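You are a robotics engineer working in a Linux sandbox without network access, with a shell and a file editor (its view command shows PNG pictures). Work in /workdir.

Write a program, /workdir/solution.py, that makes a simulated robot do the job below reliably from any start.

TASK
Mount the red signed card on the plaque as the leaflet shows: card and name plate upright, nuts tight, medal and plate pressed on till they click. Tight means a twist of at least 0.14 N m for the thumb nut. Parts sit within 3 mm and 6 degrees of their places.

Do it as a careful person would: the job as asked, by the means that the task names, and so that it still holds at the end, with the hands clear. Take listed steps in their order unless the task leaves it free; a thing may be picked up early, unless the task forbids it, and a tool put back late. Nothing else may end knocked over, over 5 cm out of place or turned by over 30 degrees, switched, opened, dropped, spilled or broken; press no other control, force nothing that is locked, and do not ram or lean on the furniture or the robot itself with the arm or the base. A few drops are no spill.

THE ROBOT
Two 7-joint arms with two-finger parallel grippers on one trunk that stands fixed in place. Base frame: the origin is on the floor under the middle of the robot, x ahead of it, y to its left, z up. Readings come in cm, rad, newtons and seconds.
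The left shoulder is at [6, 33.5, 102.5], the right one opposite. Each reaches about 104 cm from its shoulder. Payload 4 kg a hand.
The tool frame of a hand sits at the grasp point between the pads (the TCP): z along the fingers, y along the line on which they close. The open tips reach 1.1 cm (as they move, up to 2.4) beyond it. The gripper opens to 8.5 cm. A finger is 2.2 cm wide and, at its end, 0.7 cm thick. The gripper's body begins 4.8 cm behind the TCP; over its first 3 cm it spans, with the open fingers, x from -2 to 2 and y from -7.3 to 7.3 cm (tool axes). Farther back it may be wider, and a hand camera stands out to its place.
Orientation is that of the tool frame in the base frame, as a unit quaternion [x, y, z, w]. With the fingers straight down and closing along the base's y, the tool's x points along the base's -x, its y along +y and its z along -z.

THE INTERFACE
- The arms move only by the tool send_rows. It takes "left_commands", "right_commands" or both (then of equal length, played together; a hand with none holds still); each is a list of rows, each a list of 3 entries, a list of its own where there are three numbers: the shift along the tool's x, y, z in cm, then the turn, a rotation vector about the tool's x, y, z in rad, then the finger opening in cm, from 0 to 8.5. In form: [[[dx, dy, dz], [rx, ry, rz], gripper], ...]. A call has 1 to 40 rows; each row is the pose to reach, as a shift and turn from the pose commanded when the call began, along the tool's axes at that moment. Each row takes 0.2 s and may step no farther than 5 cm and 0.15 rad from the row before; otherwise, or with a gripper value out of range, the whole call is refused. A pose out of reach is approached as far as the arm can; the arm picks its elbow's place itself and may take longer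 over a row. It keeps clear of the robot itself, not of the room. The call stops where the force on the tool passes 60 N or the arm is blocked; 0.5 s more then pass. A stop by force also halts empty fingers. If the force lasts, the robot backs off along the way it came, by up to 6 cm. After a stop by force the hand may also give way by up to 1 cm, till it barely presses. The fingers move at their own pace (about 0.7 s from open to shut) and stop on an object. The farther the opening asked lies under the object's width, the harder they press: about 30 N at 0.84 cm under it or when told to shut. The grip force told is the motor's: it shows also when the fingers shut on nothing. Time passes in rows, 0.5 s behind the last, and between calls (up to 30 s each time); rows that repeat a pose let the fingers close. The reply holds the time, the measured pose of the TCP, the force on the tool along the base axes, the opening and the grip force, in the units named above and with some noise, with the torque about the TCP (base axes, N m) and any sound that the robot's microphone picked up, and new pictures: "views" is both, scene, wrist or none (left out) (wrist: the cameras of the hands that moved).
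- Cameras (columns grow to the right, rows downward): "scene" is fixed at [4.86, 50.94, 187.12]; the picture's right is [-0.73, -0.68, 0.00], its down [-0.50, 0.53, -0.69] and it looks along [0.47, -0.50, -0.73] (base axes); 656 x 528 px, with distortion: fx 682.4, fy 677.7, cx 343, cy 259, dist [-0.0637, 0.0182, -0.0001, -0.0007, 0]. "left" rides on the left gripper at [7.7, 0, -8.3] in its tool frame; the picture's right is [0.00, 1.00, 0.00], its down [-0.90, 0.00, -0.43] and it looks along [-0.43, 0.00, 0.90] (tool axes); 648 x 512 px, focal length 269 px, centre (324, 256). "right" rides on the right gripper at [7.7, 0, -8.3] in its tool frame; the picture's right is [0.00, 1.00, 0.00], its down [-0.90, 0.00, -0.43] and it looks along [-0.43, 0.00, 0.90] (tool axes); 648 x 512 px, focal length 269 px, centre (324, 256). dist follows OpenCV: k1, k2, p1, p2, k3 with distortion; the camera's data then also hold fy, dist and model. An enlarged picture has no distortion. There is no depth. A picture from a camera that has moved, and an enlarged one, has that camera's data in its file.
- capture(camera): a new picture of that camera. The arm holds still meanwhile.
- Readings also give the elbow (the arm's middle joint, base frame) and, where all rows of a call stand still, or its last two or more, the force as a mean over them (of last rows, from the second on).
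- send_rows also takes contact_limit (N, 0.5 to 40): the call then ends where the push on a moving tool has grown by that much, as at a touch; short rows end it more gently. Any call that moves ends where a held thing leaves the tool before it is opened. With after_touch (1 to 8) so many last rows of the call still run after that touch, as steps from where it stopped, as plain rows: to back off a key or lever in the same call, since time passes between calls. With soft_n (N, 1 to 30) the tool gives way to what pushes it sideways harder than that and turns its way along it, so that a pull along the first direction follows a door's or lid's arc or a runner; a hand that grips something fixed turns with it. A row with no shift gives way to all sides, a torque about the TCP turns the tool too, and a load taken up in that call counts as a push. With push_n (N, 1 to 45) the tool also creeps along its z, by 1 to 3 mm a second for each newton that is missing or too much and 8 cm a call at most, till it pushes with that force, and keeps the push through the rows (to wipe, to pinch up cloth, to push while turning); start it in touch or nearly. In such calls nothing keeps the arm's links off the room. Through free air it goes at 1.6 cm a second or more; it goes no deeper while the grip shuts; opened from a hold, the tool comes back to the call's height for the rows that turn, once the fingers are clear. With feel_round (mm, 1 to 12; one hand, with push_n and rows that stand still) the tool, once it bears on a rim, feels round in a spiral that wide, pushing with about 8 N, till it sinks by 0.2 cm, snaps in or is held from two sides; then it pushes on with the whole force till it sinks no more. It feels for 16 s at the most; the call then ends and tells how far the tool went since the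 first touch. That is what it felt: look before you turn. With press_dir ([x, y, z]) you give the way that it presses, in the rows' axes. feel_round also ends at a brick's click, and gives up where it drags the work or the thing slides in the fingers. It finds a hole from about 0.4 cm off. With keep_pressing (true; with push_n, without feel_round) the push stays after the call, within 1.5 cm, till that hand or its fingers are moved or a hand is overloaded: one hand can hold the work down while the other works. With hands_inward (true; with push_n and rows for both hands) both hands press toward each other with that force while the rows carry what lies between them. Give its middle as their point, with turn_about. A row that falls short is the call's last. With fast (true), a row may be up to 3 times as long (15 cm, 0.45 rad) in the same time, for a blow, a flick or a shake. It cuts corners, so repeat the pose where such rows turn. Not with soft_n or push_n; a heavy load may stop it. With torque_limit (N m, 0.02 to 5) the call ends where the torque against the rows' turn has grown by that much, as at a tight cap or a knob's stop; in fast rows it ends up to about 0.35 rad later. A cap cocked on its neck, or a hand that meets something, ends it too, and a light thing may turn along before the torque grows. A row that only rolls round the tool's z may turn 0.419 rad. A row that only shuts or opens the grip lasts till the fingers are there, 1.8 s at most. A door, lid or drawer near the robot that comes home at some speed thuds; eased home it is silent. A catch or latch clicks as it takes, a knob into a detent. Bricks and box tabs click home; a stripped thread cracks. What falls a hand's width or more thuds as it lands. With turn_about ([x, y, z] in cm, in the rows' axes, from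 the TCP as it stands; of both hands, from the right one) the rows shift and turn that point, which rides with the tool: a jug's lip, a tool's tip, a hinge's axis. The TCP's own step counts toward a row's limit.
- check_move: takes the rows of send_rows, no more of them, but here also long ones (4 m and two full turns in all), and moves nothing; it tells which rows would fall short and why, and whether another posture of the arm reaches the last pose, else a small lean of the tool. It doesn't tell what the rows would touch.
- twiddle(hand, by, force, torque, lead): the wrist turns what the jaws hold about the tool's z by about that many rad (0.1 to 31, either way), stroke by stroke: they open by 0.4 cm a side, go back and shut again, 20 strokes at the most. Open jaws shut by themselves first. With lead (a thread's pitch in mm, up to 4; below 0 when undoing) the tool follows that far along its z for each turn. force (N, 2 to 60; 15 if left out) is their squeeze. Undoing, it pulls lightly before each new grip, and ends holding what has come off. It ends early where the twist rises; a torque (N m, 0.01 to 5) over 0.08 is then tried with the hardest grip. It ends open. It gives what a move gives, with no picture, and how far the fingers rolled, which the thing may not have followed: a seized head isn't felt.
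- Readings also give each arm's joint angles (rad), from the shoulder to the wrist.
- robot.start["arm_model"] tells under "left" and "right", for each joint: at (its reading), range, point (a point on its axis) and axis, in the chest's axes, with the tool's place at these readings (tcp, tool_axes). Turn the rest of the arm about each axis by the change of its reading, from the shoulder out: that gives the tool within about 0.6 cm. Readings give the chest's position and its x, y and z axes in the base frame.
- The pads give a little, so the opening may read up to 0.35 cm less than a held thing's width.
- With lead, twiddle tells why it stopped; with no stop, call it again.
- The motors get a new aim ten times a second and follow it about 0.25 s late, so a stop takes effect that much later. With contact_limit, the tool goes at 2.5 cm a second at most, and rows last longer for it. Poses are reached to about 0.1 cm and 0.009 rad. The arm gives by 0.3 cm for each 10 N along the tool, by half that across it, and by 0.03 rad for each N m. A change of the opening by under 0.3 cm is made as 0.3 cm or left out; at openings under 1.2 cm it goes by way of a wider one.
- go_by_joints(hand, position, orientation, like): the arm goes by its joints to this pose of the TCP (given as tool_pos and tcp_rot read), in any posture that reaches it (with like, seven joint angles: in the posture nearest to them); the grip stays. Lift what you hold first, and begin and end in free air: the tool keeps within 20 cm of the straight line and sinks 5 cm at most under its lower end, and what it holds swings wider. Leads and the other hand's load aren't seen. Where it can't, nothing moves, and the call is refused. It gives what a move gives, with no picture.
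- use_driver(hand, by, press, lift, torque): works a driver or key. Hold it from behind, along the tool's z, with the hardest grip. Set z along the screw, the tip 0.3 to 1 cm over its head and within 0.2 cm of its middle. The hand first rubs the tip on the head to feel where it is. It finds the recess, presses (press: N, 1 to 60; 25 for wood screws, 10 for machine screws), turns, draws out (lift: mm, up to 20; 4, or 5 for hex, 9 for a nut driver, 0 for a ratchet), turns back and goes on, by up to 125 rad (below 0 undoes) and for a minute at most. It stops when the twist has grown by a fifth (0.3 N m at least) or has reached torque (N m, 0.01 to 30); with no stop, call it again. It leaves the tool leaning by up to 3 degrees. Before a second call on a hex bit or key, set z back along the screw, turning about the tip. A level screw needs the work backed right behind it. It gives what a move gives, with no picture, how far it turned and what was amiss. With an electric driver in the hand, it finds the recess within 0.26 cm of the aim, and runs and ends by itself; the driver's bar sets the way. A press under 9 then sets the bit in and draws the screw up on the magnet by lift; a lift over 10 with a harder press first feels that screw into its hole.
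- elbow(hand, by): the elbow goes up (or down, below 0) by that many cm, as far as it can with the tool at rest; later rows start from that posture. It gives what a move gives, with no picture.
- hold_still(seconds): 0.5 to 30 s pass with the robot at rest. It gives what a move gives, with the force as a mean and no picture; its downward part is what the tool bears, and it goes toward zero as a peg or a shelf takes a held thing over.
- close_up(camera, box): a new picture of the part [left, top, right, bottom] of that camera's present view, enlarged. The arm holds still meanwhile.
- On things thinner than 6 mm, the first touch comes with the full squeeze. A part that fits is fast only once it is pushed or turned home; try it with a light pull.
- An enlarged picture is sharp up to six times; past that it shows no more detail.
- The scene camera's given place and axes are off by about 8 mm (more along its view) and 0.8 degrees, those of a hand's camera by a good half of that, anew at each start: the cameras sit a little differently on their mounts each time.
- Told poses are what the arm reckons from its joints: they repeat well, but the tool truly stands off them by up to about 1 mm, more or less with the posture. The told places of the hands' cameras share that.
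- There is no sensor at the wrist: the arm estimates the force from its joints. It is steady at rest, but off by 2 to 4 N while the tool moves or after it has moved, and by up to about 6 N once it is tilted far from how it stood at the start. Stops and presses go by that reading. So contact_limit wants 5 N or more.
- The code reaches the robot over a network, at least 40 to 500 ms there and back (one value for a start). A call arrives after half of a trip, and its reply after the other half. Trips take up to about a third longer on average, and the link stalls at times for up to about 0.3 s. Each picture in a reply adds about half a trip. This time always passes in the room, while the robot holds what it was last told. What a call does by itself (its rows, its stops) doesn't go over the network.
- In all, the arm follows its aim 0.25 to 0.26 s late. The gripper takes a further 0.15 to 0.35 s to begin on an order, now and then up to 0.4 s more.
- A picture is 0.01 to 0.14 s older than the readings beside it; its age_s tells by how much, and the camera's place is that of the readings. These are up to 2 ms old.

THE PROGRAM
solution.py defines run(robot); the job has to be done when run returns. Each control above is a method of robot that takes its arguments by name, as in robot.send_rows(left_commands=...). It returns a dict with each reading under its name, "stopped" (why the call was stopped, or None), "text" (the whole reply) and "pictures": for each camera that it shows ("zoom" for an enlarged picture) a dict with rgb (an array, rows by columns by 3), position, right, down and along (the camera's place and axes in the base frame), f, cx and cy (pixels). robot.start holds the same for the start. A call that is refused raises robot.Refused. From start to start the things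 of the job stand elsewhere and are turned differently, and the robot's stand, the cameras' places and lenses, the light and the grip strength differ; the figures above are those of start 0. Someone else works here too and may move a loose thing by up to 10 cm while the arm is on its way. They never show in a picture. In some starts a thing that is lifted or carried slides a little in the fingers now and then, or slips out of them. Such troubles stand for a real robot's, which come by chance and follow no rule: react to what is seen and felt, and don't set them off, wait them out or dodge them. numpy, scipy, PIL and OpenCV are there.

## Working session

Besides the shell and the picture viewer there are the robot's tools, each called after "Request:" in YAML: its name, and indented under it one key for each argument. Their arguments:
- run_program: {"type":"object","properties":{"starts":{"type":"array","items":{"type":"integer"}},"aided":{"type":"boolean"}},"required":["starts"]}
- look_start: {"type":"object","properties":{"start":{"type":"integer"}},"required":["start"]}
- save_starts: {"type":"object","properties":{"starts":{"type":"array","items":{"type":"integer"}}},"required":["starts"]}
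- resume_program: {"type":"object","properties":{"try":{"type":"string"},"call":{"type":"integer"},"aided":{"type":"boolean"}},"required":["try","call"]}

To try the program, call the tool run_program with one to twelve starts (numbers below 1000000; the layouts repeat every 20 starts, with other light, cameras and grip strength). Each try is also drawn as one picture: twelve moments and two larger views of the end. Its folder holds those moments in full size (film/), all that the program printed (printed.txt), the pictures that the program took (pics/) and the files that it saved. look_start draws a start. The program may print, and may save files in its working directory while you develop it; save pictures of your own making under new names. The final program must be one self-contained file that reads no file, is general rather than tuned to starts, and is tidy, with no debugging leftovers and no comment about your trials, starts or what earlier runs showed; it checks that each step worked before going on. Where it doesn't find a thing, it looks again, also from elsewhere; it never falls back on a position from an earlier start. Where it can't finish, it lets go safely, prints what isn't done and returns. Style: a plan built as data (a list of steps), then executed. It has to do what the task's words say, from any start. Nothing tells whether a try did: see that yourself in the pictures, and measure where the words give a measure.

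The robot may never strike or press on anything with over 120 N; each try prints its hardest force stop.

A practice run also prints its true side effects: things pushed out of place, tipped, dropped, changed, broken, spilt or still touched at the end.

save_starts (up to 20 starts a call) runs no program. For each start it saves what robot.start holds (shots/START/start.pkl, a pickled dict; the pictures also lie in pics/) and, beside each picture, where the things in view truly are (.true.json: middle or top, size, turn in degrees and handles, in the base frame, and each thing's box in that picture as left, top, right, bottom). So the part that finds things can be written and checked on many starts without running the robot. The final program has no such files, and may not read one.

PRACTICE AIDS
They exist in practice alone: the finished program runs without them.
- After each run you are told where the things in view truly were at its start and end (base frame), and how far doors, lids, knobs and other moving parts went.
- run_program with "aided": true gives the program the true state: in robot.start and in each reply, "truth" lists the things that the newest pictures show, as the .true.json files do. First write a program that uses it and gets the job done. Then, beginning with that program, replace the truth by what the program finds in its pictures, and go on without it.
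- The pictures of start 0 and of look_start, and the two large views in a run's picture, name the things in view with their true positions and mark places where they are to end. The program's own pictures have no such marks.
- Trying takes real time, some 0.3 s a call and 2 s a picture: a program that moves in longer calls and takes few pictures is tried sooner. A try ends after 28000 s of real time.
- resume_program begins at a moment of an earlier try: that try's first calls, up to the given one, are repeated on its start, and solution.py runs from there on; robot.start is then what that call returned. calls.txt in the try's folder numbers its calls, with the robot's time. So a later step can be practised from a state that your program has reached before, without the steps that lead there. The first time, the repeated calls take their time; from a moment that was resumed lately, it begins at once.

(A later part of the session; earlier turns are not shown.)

```bash
cd /workdir && wc -l src/*.py && ls runs | tail -20
```

```text
  110 src/10_base.py
  265 src/20_arm.py
  125 src/30_shapes.py
   70 src/35_kinds.py
   79 src/40_fit.py
  149 src/50_find.py
  161 src/60_bench.py
  202 src/70_eyes.py
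  162 src/80_grasps.py
  152 src/90_hands.py
  186 src/95_job.py
 1661 total
011_start43
011_start44
011_start45
011_start46
011_start47
011_start48
011_start49
011_start50
011_start51
012_start60
012_start71
012_start75
013_start60
014_start60
015_start64
015_start65
016_start65
017_start60
017_start66
017_start67
```

```bash
cd /workdir && cat src/10_base.py src/20_arm.py
```

```text
"""Mount the red signed card on the walnut plaque, in the order of the leaflet.

Lengths are in cm, angles in rad, forces in N. Poses are 4x4 matrices in the base frame. A part's
own frame has its origin in the middle of its top face, x along its reading direction and z out of
that face.
"""
import heapq
from dataclasses import dataclass, field, replace
from functools import lru_cache
from itertools import islice, product

import cv2
import numpy as np
from scipy.ndimage import gaussian_filter1d
from scipy.optimize import least_squares
from scipy.spatial.transform import Rotation

UP = np.array([0.0, 0.0, 1.0])


class Setback(Exception):
    """An attempt went wrong in a way that looking and trying again may mend."""


# ---------------------------------------------------------------------------------------------
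# Poses
# ---------------------------------------------------------------------------------------------

def shift(x=0.0, y=0.0, z=0.0):
    pose = np.eye(4)
    pose[:3, 3] = x, y, z
    return pose


def turn(x=0.0, y=0.0, z=0.0):
    pose = np.eye(4)
    pose[:3, :3] = cv2.Rodrigues(np.array([x, y, z], float))[0]
    return pose


def inverse(pose):
    undone = np.eye(4)
    undone[:3, :3], undone[:3, 3] = pose[:3, :3].T, -pose[:3, 3] @ pose[:3, :3]
    return undone


def apply(pose, points):
    return np.asarray(points, float) @ pose[:3, :3].T + pose[:3, 3]


def placed(pose, position):
    """The pose with its orientation kept and another position."""
    moved = pose.copy()
    moved[:3, 3] = position
    return moved


def rotvec(pose):
    return Rotation.from_matrix(pose[:3, :3]).as_rotvec()


def nudge(change):
    """Pose made of a shift (the first three numbers) and a turn (the last three)."""
    return shift(*change[:3]) @ turn(*change[3:6])


def between(start, end, share):
    step = inverse(start) @ end
    return start @ nudge(share * np.r_[step[:3, 3], rotvec(step)])


def apart(one, other):
    """The distance and the angle between two poses."""
    step = inverse(one) @ other
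    return np.linalg.norm(step[:3, 3]), np.linalg.norm(rotvec(step))


def heading(pose):
    return np.arctan2(pose[1, 0], pose[0, 0])


def tilt(pose):
    """Angle between the pose's z axis and the vertical, either way up."""
    return np.arccos(min(1.0, abs(pose[2, 2])))


def unit(vectors):
    vectors = np.asarray(vectors, float)
    return vectors / np.maximum(np.linalg.norm(vectors, axis=-1, keepdims=True), 1e-9)


def wrap(angle):
    return (angle + np.pi) % (2 * np.pi) - np.pi


def swing(source, target):
    """The shortest turn that takes one direction to another."""
    axis = np.cross(source, target)
    return turn(*unit(axis) * np.arctan2(np.linalg.norm(axis), np.dot(source, target)))


def pointing_down(position, camera_side):
    """Tool pose with the fingers straight down and the camera towards the given heading."""
    return shift(*position) @ turn(z=camera_side) @ turn(x=np.pi)


def corners(xs, ys, zs):
    return np.array(list(product(xs, ys, zs)), float)


# ---------------------------------------------------------------------------------------------
# The hand's shape, its camera and the arm
# ---------------------------------------------------------------------------------------------

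MAX_OPENING = 8.5
WRIST_ROLL_LIMIT = 2.85


def tip_reach(opening):
    """How far the fingertips stand beyond the TCP; they swing on a parallel linkage."""
    return np.sqrt(5.715 ** 2 - (opening / 2 - 0.58) ** 2) - 3.28


def hand_blocks(opening):
    """Fingers, links, palm, body and camera: each block by two rectangles (xs, ys, z), tool frame."""
    gap, tip = opening / 2, tip_reach(opening)
    finger = [(((-1.1, 1.1), (gap, gap + 0.75), tip), ((-1.1, 1.1), (gap, gap + 1.35), tip - 1.6)),
              (((-1.1, 1.1), (gap, gap + 1.35), tip - 1.6), ((-1.1, 1.1), (gap, gap + 1.35), tip - 3.9)),
              (((-1.9, 1.9), (gap + 0.1, gap + 3.3), tip - 3.9), ((-2, 2), (gap + 0.1, gap + 3.3), tip - 5.4)),
              (((-2, 2), (gap + 0.1, gap + 3.3), tip - 5.4), ((-2, 2), (0.7, 7.3), -7.8))]
    mirrored = [[(xs, (-ys[0], -ys[1]), z) for xs, ys, z in block] for block in finger]
    boxes = [((-3.6, 3.6), (-3.6, 3.6), -6.3, -7.8), ((-4, 4), (-4, 4), -7.8, -28),
             ((6, 10.2), (-1.6, 1.6), -8.2, -12.5), ((0, 8.3), (-4.7, 4.7), -13.5, -17.5),
             ((-6, 0), (-2, 2), -8.5, -13.5)]
    return finger + mirrored + [((xs, ys, front), (xs, ys, back)) for xs, ys, front, back in boxes]


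@lru_cache(maxsize=64)
def hand_points(opening):
    """Points all over the hand, and the room each should keep: more the farther from the tips."""
    points = []
    for block in hand_blocks(opening):
        grids = [corners(np.linspace(*xs, 4), np.linspace(*ys, 3), (z,)) for xs, ys, z in block]
        points += [*np.linspace(*grids, 4)]
    points = np.vstack(points)
    return points, np.minimum(0.06 + 0.06 * (tip_reach(opening) - points[:, 2]), 1.0)


class View:
    """One picture of a hand's camera, with the pose of the tool when it was taken."""

    def __init__(self, picture, tool, mount, opening):
        self.rgb = np.ascontiguousarray(picture["rgb"])
        self.smooth = cv2.GaussianBlur(self.rgb.astype(np.float32), (0, 0), 0.7)
        self.focal = picture["f"]
        self.middle = np.array([picture["cx"], picture["cy"]])
        self.size = np.array(self.rgb.shape[1::-1])
        self.tool, self.camera, self.opening = tool, tool @ mount, opening
        self.eye = self.camera[:3, 3]
        self.open_to_view = np.ones(self.rgb.shape[:2], np.uint8)
        for block in hand_blocks(opening)[:9]:
            hull = np.vstack([corners(xs, ys, (z,)) for xs, ys, z in block])
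            outline = np.clip(self.project(apply(tool, hull)), -2e4, 2e4).astype(np.int32)
            cv2.fillConvexPoly(self.open_to_view, cv2.convexHull(outline), 0)

    def project(self, points):
        local = (np.asarray(points, float) - self.eye) @ self.camera[:3, :3]
        return self.focal * local[..., :2] / np.maximum(local[..., 2:], 0.1) + self.middle

    def rays(self, pixels):
        flat = (np.asarray(pixels, float) - self.middle) / self.focal
        local = np.concatenate([flat, np.ones(flat.shape[:-1] + (1,))], -1)
        return unit(local @ self.camera[:3, :3].T)

    def shows(self, pixels):
        """Which pixels lie in the picture and are not covered by the hand."""
        inside = np.all((pixels >= 1) & (pixels < self.size - 2), -1)
        index = np.clip(pixels, 0, self.size - 1).astype(int)
        return inside & (self.open_to_view[index[..., 1], index[..., 0]] > 0)

    def flatten(self, plane, shape, scale):
        """The picture as laid on a plane, and where it is valid.

        Columns run along the plane's x and rows along its y, `scale` pixels to the cm; the
        plane's origin is in the middle.
        """
        steps = plane[:3, :2] / scale
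        origin = plane[:3, 3] - steps @ (np.array(shape) - 1) / 2 - self.eye
        lens = np.array([[self.focal, 0, self.middle[0]], [0, self.focal, self.middle[1]], [0, 0, 1]])
        warp = lens @ self.camera[:3, :3].T @ np.c_[steps, origin]
        shrink = self.focal / np.linalg.norm(plane[:3, 3] - self.eye) / scale
        source = cv2.GaussianBlur(self.rgb, (0, 0), 0.4 * shrink) if shrink > 1.5 else self.rgb
        flags = cv2.WARP_INVERSE_MAP | cv2.INTER_LINEAR
        image = cv2.warpPerspective(source, warp, shape, flags=flags, borderMode=cv2.BORDER_REPLICATE)
        valid = cv2.warpPerspective(self.open_to_view, warp, shape, flags=cv2.WARP_INVERSE_MAP)
        columns, rows = np.meshgrid(np.arange(shape[0]), np.arange(shape[1]))
        ahead = warp[2, 0] * columns + warp[2, 1] * rows + warp[2, 2] > 0
        return image, (valid > 0) & ahead


def on_plane(plane, shape, scale, pixels):
    """Base-frame points of pixels in a picture made by View.flatten."""
    flat = (np.asarray(pixels, float) - (np.array(shape) - 1) / 2) / scale
    return plane[:3, 3] + flat @ plane[:3, :2].T


class Arm:
    """One arm: its readings, its reach, its moves and its camera.

    measured: the tool's pose as last read; every move lands a little off at random
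    pose: the pose last commanded, kept true by the readings at rest; `doubt` is its variance
        in units of one reading's
    holding, held: the thing between its fingers and that thing's pose in the tool frame
    """

    def __init__(self, robot, name):
        self.robot, self.name = robot, name
        self.pose, self.doubt, self.moved = np.eye(4), 1.0, False
        self.read(robot.start)
        self.grip = MAX_OPENING
        self.holding, self.held = None, None
        model = robot.start["arm_model"][name]
        chest = np.eye(4)
        chest[:3, :3] = np.transpose(robot.start["chest axes"])
        chest[:3, 3] = robot.start["chest position"]
        self.shoulder, elbow, wrist, tcp = apply(chest, [*model["point"][1:6:2], model["tcp"]])
        self.upper, self.fore, self.hand = np.linalg.norm(
            np.diff([self.shoulder, elbow, wrist, tcp], axis=0), axis=1)
        self.side = np.sign(self.shoulder[1])
        self.lens = robot.start["pictures"][name]
        camera = placed(np.eye(4), self.lens["position"])
        camera[:3, :3] = Rotation.from_matrix(
            np.c_[self.lens["right"], self.lens["down"], self.lens["along"]]).as_matrix()
        self.mount = inverse(self.measured) @ camera

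    def read(self, reply):
        self.reply = reply
        self.measured = shift(*reply[f"{self.name}_tool_pos"])
        self.measured[:3, :3] = Rotation.from_quat(reply[f"{self.name}_tcp_rot"]).as_matrix()
        distance, angle = apart(self.pose, self.measured)
        if reply.get("stopped") or distance > 0.3 or angle > 0.02:
            self.pose, self.doubt = self.measured, 4.0
        self.joints = np.array(reply[f"{self.name}_joint angles"])
        self.opening = reply[f"{self.name}_opening"]
        self.squeeze = reply[f"{self.name}_grasp_force"]
        self.force = np.array(reply[f"{self.name}_wrist_force"])
        self.elbow = np.array(reply[f"{self.name}_elbow"])
        return reply

    @property
    def position(self):
        return self.measured[:3, 3]

    @property
    def roll(self):
        """Clockwise turn of the wrist from the middle of its range."""
        return self.side * self.joints[6]

    def links(self, pose):
        """With the elbow up: the vectors from the shoulder to the elbow and to the wrist."""
        span = pose[:3, 3] - self.hand * pose[:3, 2] - self.shoulder
        length = np.linalg.norm(span)
        along = span / length
        run = min(self.upper, (length ** 2 + self.upper ** 2 - self.fore ** 2) / (2 * length))
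        return along * run + unit(UP - along * along[2]) * np.sqrt(self.upper ** 2 - run ** 2), span

    def posture(self, pose):
        """With the elbow up: reach to spare (cm), the wrist's bend and the wrist's roll."""
        elbow, span = self.links(pose)
        length = np.linalg.norm(span)
        spare = min(self.upper + self.fore - length, length - 26.0)
        forearm = pose[:3, :3].T @ unit(span - elbow)
        return spare, np.arccos(np.clip(forearm[2], -1, 1)), -np.arctan2(forearm[1], forearm[0])

    def within_reach(self, pose, margin=3.5):
        """The pose drawn towards the shoulder as far as the arm's length demands."""
        inward = unit((self.shoulder - pose[:3, 3]) * [1, 1, 0])
        for _ in range(80):
            if np.linalg.norm(self.links(pose)[1]) < self.upper + self.fore - margin:
                break
            pose = shift(*0.5 * inward) @ pose
        return pose

    def rolled_to(self, pose, roll):
        """The pose turned about its own z so that the wrist has the given roll."""
        return pose @ turn(z=roll - self.posture(pose)[2])

    def line(self, start, goal, step=4.5):
        """Poses along a straight line, turning the way round that the wrist's range allows."""
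        first, last = self.posture(start)[2], self.posture(goal)[2]
        if np.allclose(start, self.pose):
            first = self.roll + wrap(first - self.roll)
        lean = rotvec(swing(start[:3, 2], goal[:3, 2]))
        span = goal[:3, 3] - start[:3, 3]

        def at(share):
            pose = placed(turn(*lean * share) @ start, start[:3, 3] + span * share)
            return self.rolled_to(pose, first + (last - first) * share)

        count = int(np.ceil(max(np.linalg.norm(span) / step, np.hypot(np.linalg.norm(lean), last - first) / 0.12, 1)))
        return [at(index / count) for index in range(1, count + 1)]

    def call(self, control, goal=None, **arguments):
        """Use one of the robot's controls, which commands the tool to `goal` if that is known."""
        try:
            reply = getattr(self.robot, control)(**arguments)
        except self.robot.Refused as refusal:
            raise Setback(f"the {self.name} arm refused: {refusal}") from refusal
        if goal is not None:
            self.pose, self.moved = goal, True
        return self.read(reply)

    def send(self, path, opening, **options):
        """Send base-frame poses as the rows of one call; tell whether they ran without a stop."""
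        rows = [[step[:3, 3].tolist(), rotvec(step).tolist(), float(opening)] for step in inverse(self.pose) @ path]
        self.grip = opening
        return not self.call("send_rows", path[-1], **{f"{self.name}_commands": rows}, **options)["stopped"]

    def follow(self, path, opening=None, **options):
        """Go through base-frame poses in steps that a row can take; tell whether that ran without a stop."""
        for _ in range(12):
            rows = []
            for start, end in zip([self.pose, *path], path):
                count = int(np.ceil(max(*np.divide(apart(start, end), (4.6, 0.135)), 1)))
                rows += [between(start, end, index / count) for index in range(1, count + 1)]
            if not self.send(rows[:20], self.grip if opening is None else opening, **options):
                break
            if not (path := rows[20:]):
                return True
        return False

    def move(self, goal, opening=None, step=4.5, **options):
        return self.follow(self.line(self.pose, goal, step), opening, **options)

    def unwind(self, goal):
        """Go to an upright pose in free air by the joints, ending with the elbow up."""
        elbow, span = self.links(goal)
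        _, bend, roll = self.posture(goal)
        like = [-self.side * np.arctan2(span[1], span[0]),
                np.arctan2(elbow @ unit(span * [1, 1, 0]), elbow[2]), 0.0,
                np.arccos(unit(elbow) @ unit(span - elbow)), 0.0, bend, self.side * roll]
        self.call("go_by_joints", goal, hand=self.name, position=goal[:3, 3].tolist(), like=np.array(like).tolist(),
                  orientation=Rotation.from_matrix(goal[:3, :3]).as_quat().tolist())

    def raise_elbow(self):
        sag = self.shoulder[2] + self.links(self.pose)[0][2] - self.elbow[2]
        if sag > 4.0:
            self.call("elbow", hand=self.name, by=float(sag))

    def fingers(self, opening):
        self.send([self.pose], opening)

    def grips(self):
        return self.squeeze > 5.0

    def rest(self):
        """Let the arm come to rest in free air, and weigh its reading into the commanded pose."""
        self.call("hold_still", seconds=0.5)
        if self.moved:
            gain = (self.doubt + 0.15) / (self.doubt + 1.15)
            self.pose, self.doubt, self.moved = between(self.pose, self.measured, gain), gain, False

    def look(self, points):
        """Come to rest and take an enlarged picture that just holds the given points."""
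        self.rest()
        whole = View(self.lens, self.measured, self.mount, self.opening)
        pixels = np.clip(whole.project(points), 0, whole.size)
        low, high = pixels.min(0), pixels.max(0)
        size = whole.size * np.clip(((high - low) / whole.size).max(), 1 / 6, 1)
        low = np.clip((low + high - size) / 2, 0, whole.size - size)
        box = [int(value) for value in (*low, *(low + size))]
        picture = self.robot.close_up(camera=self.name, box=box)["pictures"]["zoom"]
        return View(picture, self.measured, self.mount, self.opening)
```

```bash
cd /workdir && cat src/30_shapes.py src/35_kinds.py
```

```text
# ---------------------------------------------------------------------------------------------
# The shapes of the things on the table
# ---------------------------------------------------------------------------------------------

LIGHT, DARK, ANY = 1, -1, 0


def oblong(width, height, x=0.0, y=0.0):
    return np.array([[-1, -1], [1, -1], [1, 1], [-1, 1]]) * [width / 2, height / 2] + [x, y]


def disc(radius, x=0.0, y=0.0, sides=24):
    """A regular polygon whose flats stand at the given radius."""
    angles = (np.arange(sides) + 0.5) * 2 * np.pi / sides
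    return np.c_[np.cos(angles), np.sin(angles)] * radius / np.cos(np.pi / sides) + [x, y]


def at_height(outline, height):
    return np.c_[outline, np.full(len(outline), height)]


class Shape:
    """A thing made of upright convex prisms, with marks drawn on its faces.

    solids: (outline, bottom, top, tone against the background or None if its edges do not show)
    marks: (outline, height, tone of the inside against the outside)
    """

    def __init__(self, solids, marks=(), spacing=0.2):
        self.solids, self.marks, self.spacing = solids, marks, spacing
        self.faces, self.opaque, lines = [], [], []
        for outline, bottom, top, tone in solids:
            low, high = at_height(outline, bottom), at_height(outline, top)
            normals = np.vstack([unit(np.cross(np.roll(low, -1, 0) - low, UP)), UP, -UP])
            self.faces.append((normals, np.sum(normals * np.vstack([low, high[0], low[0]]), 1)))
            if tone is not None:
                self.opaque.append(self.faces[-1])
                ends = np.vstack([np.roll(low, -1, 0), np.roll(high, -1, 0), high])
                lines += [(start, end, tone, False) for start, end in zip(np.vstack([low, high, low]), ends)]
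        for outline, height, tone in marks:
            ring = at_height(outline, height)
            lines += [(start, end, tone, True) for start, end in zip(ring, np.roll(ring, -1, 0))]
        samples = []
        for start, end, tone, drawn in lines:
            count = max(1, round(np.linalg.norm(end - start) / spacing))
            samples += [(start + (end - start) * (index + 0.5) / count, unit(end - start), tone, drawn)
                        for index in range(count)]
        self.points, self.tangents, self.tones, self.drawn = map(np.array, zip(*samples))
        self.hull = np.vstack([at_height(outline, z) for outline, *heights, _ in solids for z in heights])
        self.radius = np.linalg.norm(self.hull[:, :2], axis=1).max()
        self.low, self.high = self.hull.min(0), self.hull.max(0)

    @lru_cache(maxsize=None)
    def box(self, margin=0.0, count=2):
        """A grid of points through the shape's bounding box, widened by a margin."""
        return corners(*np.linspace(self.low - margin, self.high + margin, count).T)

    def depth(self, eye, points):
        """How far behind each point the sight line through it first meets the shape."""
        rays = unit(points - eye)
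        first = np.full(len(points), np.inf)
        for normals, offsets in self.opaque or self.faces:
            slopes = rays @ normals.T
            crossings = (offsets - points @ normals.T) / np.where(abs(slopes) < 1e-9, 1e-9, slopes)
            enter = np.where(slopes <= -1e-9, crossings, -np.inf).max(1)
            leave = np.where(slopes > -1e-9, crossings, np.inf).min(1)
            first = np.where(enter < leave, np.minimum(first, enter), first)
        return first

    def distance(self, points):
        """About how far each point lies outside the shape."""
        return np.min([(points @ normals.T - offsets).max(1) for normals, offsets in self.faces], 0)

    def edges(self, eye):
        """Contours and marks seen from the eye: indices, directions across them, tone on that side."""
        across = unit(np.cross(self.tangents, self.points - eye))
        one, other = (self.depth(eye, self.points + side * across) for side in (0.002, -0.002))
        seen = abs(np.minimum(one, other)) < 0.12
        contour = np.maximum(one, other) > 0.3
        tones = self.tones * np.where(self.drawn | (one < other), 1, -1)
        chosen = np.flatnonzero(seen & (self.drawn | contour))
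        return chosen, across[chosen], tones[chosen]


HOLES = [(x, y) for x in (-2.3, 2.3) for y in (-5.7, 5.7)]
FRAME_X, STUD_HEIGHT = -4.0, 2.5
STUDS = [(FRAME_X + x, y) for x, y in HOLES]
MEDAL_HOLE, PLATE_SLOT = (5.0, 3.6), (5.0, -3.6)
HALF_BALL = np.array([(-1.005 * u, 0.58 * (1 - u ** 2)) for u in np.linspace(-1, 1, 13)[:-1]])
FOOTBALL = np.vstack([HALF_BALL, -HALF_BALL])

PLAQUE = Shape([(oblong(18, 16), -2.2, 0, DARK)]
               + [(disc(0.3, *stud, sides=16), 0, STUD_HEIGHT - 0.06, ANY) for stud in STUDS],
               [(oblong(1.1, 1.1, *MEDAL_HOLE), 0, DARK), (oblong(3.3, 0.9, *PLATE_SLOT), 0, DARK)], 0.25)
BED = Shape([(oblong(7, 13.2), -1.2, -0.4, DARK)]
            + [(oblong(7, 2.08, 0, y), -0.5, 0, DARK) for y in (-5.56, 5.56)]
            + [(oblong(0.25, 1.7, x, y), -0.5, 0, DARK) for x in (-3.375, 3.375) for y in (-3.75, 3.75)],
            [(disc(0.35, *hole, sides=16), 0, ANY) for hole in HOLES])
CARD = Shape([(oblong(6.35, 8.89), -0.3, 0, None)],
             [(oblong(6.35, 8.89), 0, LIGHT), (oblong(5.84, 5.58, 0, 1.395), 0, DARK)])
COVER = Shape([(oblong(0.16, 13.04, x), -0.52, -0.08, LIGHT) for x in (-3.37, 3.37)]
              + [(oblong(6.9, 0.16, 0, y), -0.52, -0.08, LIGHT) for y in (-6.44, 6.44)]
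              + [(disc(0.51, *hole, sides=16), -0.52, -0.08, LIGHT) for hole in HOLES]
              + [(oblong(7, 13.2), -0.6, 0, None)],
              [(disc(0.35, *hole, sides=16), -0.08, DARK) for hole in HOLES])
NUT = Shape([(disc(1.02, sides=12), -1.0, 0, ANY), (disc(0.65), -1.4, -0.9, ANY)],
            [(disc(0.33), 0, DARK), (disc(0.33)[::-1], -1.4, DARK), (disc(0.65), -1.4, ANY)], 0.1)
MEDAL = Shape([(disc(1.8, sides=36), -0.7, -0.15, ANY), (oblong(1.0, 1.0), -1.5, -0.6, ANY),
               (disc(1.68, sides=36), -0.2, 0, ANY)],
              [(disc(1.27, sides=64), 0, LIGHT), (disc(1.2, sides=64), 0, DARK), (FOOTBALL, 0, ANY)], 0.15)
PLATE = Shape([(oblong(5.4, 2.6), -0.63, -0.07, ANY), (oblong(5.26, 2.46), -0.7, 0, ANY),
               (oblong(3.2, 0.8), -1.5, -0.6, ANY)],
              [(oblong(4.28, 0.36, 0, 0.45), 0, DARK), (oblong(3.08, 0.36, 0, -0.51), 0, DARK)], 0.1)
LONG_LINE_ENDS = [corners(np.linspace(side * 1.65, side * 2.1, 12), np.linspace(0.33, 0.6, 6), (0,))
                  for side in (-1, 1)]
FRAME_REST = Shape([(oblong(20, 19), -0.8, 0, ANY)]
                   + [(oblong(4.7, 7.1, x, 2.4), 0, 1.2, None) for x in (-5.2, 5.2)], spacing=0.4)
CARD_REST = Shape([(oblong(20, 19), -0.8, 0, ANY), (oblong(1.9, 1.9, -5.1, -5.6), 0, 1.1, None),
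                   (oblong(4.0, 1.7, 4.8, -5.6), 0, 1.1, None)]
                  + [(oblong(4.7, 6.0, x, 4.0), 0, 1.2, None) for x in (-5.2, 5.2)], spacing=0.4)
LEAFLET = Shape([(oblong(42, 29.7, 0, 14.85), -17, 0, None)], [(oblong(42, 29.7, 0, 14.85), 0, LIGHT)], 0.5)
LEAFLET_FOOT = Shape([(oblong(42, 3, 0, 1.5), -0.1, 0, None)], [(oblong(42, 3, 0, 1.5), 0, LIGHT)], 0.5)
LEAFLET_SLOPE = 1.10


@dataclass(frozen=True, eq=False)
class Kind:
    """What is known of a kind of thing before it is seen.

    paint: (colour, outline, hole in that outline or None, weight) for telling it from other things
    height: how far above the table its top face usually lies
    sure: the score from which a fit of its shape is believed
    alike: in how many turns about its z it looks and fits the same
    lies: turns by which it may lie otherwise than face up
    grips: (angle of the closing line, width) for each way to take it
    waist: how far under the top face the pads hold it; bite: how far past that the tips may go
    squeeze: how far under its width the fingers are sent
    """
    name: str
    shape: Shape
    paint: tuple = ()
    height: float = 0.0
    sure: float = 0.0
    alike: int = 1
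    lies: tuple = ()
    grips: tuple = ()
    waist: float = 0.0
    bite: float = 0.0
    squeeze: float = 0.85


def tipped(angles, ways):
    return tuple(turn(angle * np.cos(way), angle * np.sin(way))
                 for angle in angles for way in np.arange(ways) * 2 * np.pi / ways)


def card_paint(colour):
    return (colour, oblong(5.8, 3.6, 0, 2.3), None, 1), ("white", oblong(6, 2.6, 0, -3), None, 1)


def rest_paint(*load):
    return ("grey", oblong(19.5, 18.5), None, 1), ("grey", oblong(24, 23), oblong(21.5, 20.5), -1), *load


plaque = Kind("plaque", PLAQUE,
              (("walnut", oblong(18, 16), None, 1), ("walnut", oblong(22, 20), oblong(20, 18), -0.5)),
              height=2.2, sure=0.24)
leaflet = Kind("leaflet", LEAFLET, sure=0.3)
leaflet_foot = Kind("foot of the leaflet", LEAFLET_FOOT,
                    (("white", oblong(42, 1.2, 0, 0.7), None, 1), ("white", oblong(47, 3.5), oblong(43, 3.5, 0, 1.3), -1)))
frame_rest = Kind("rest of bed and cover", FRAME_REST, rest_paint(("black", oblong(6, 12, 5.2, 2.4), None, 1)),
                  height=0.8, sure=0.3)
card_rest = Kind("rest of the cards", CARD_REST,
                 rest_paint(("white", oblong(16, 2.6, 0, 1), None, 1), ("blue", oblong(16, 4, 0, 6), None, 2)),
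                 height=0.8, sure=0.3)
other_card = Kind("blue card", CARD, card_paint("blue"), height=2.3, sure=0.35)
bed = Kind("card bed", BED, (("black", oblong(7, 13.2), None, 1), ("black", oblong(11, 17), oblong(9, 15), -0.8)),
           height=3.2, sure=0.22, alike=2, lies=tipped([0.25], 4), grips=((0, 7.0),), waist=0.8, bite=0.3)
card = Kind("red card", CARD, card_paint("red"),
            height=2.3, sure=0.35, lies=tipped([0.25], 4), grips=((0, 6.35),), waist=0.15, bite=0.25,
            squeeze=0.42)
cover = Kind("cover", COVER, (("line", oblong(7.0, 13.2), oblong(6.4, 12.6), 1),),
             height=2.6, sure=0.3, alike=2, lies=tipped([0.25], 4), grips=((0, 7.0),), waist=0.3, bite=0.22)
nut = Kind("thumb nut", NUT, (("yellow", disc(0.95), disc(0.35), 1), ("yellow", disc(2.3), disc(1.5), -1)),
           height=1.6, sure=0.36, alike=12, lies=tipped([0.8], 8) + tipped([np.pi / 2], 16) + (turn(x=np.pi),),
           grips=tuple((step * np.pi / 6, 2.06) for step in range(6)), waist=0.5, bite=0.5)
medal = Kind("medal", MEDAL,
             (("green", disc(1.5), disc(0.9), 1), ("red", FOOTBALL, None, 1), ("green", disc(2.8), disc(2.1), -1)),
             height=1.9, sure=0.42, alike=2, lies=tipped([0.4], 6),
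             grips=tuple((step * np.pi / 12, 3.6) for step in range(12)), waist=0.4, bite=0.22)
plate = Kind("name plate", PLATE, (("yellow", oblong(5.2, 2.3), None, 1), ("yellow", oblong(8, 5.2), oblong(6.2, 3.4), -1)),
             height=1.9, sure=0.35, lies=tipped([0.25, 0.55], 2) + (turn(y=0.35), turn(y=-0.35)),
             grips=((0, 5.4), (np.pi / 2, 2.6)), waist=0.35, bite=0.27)
```

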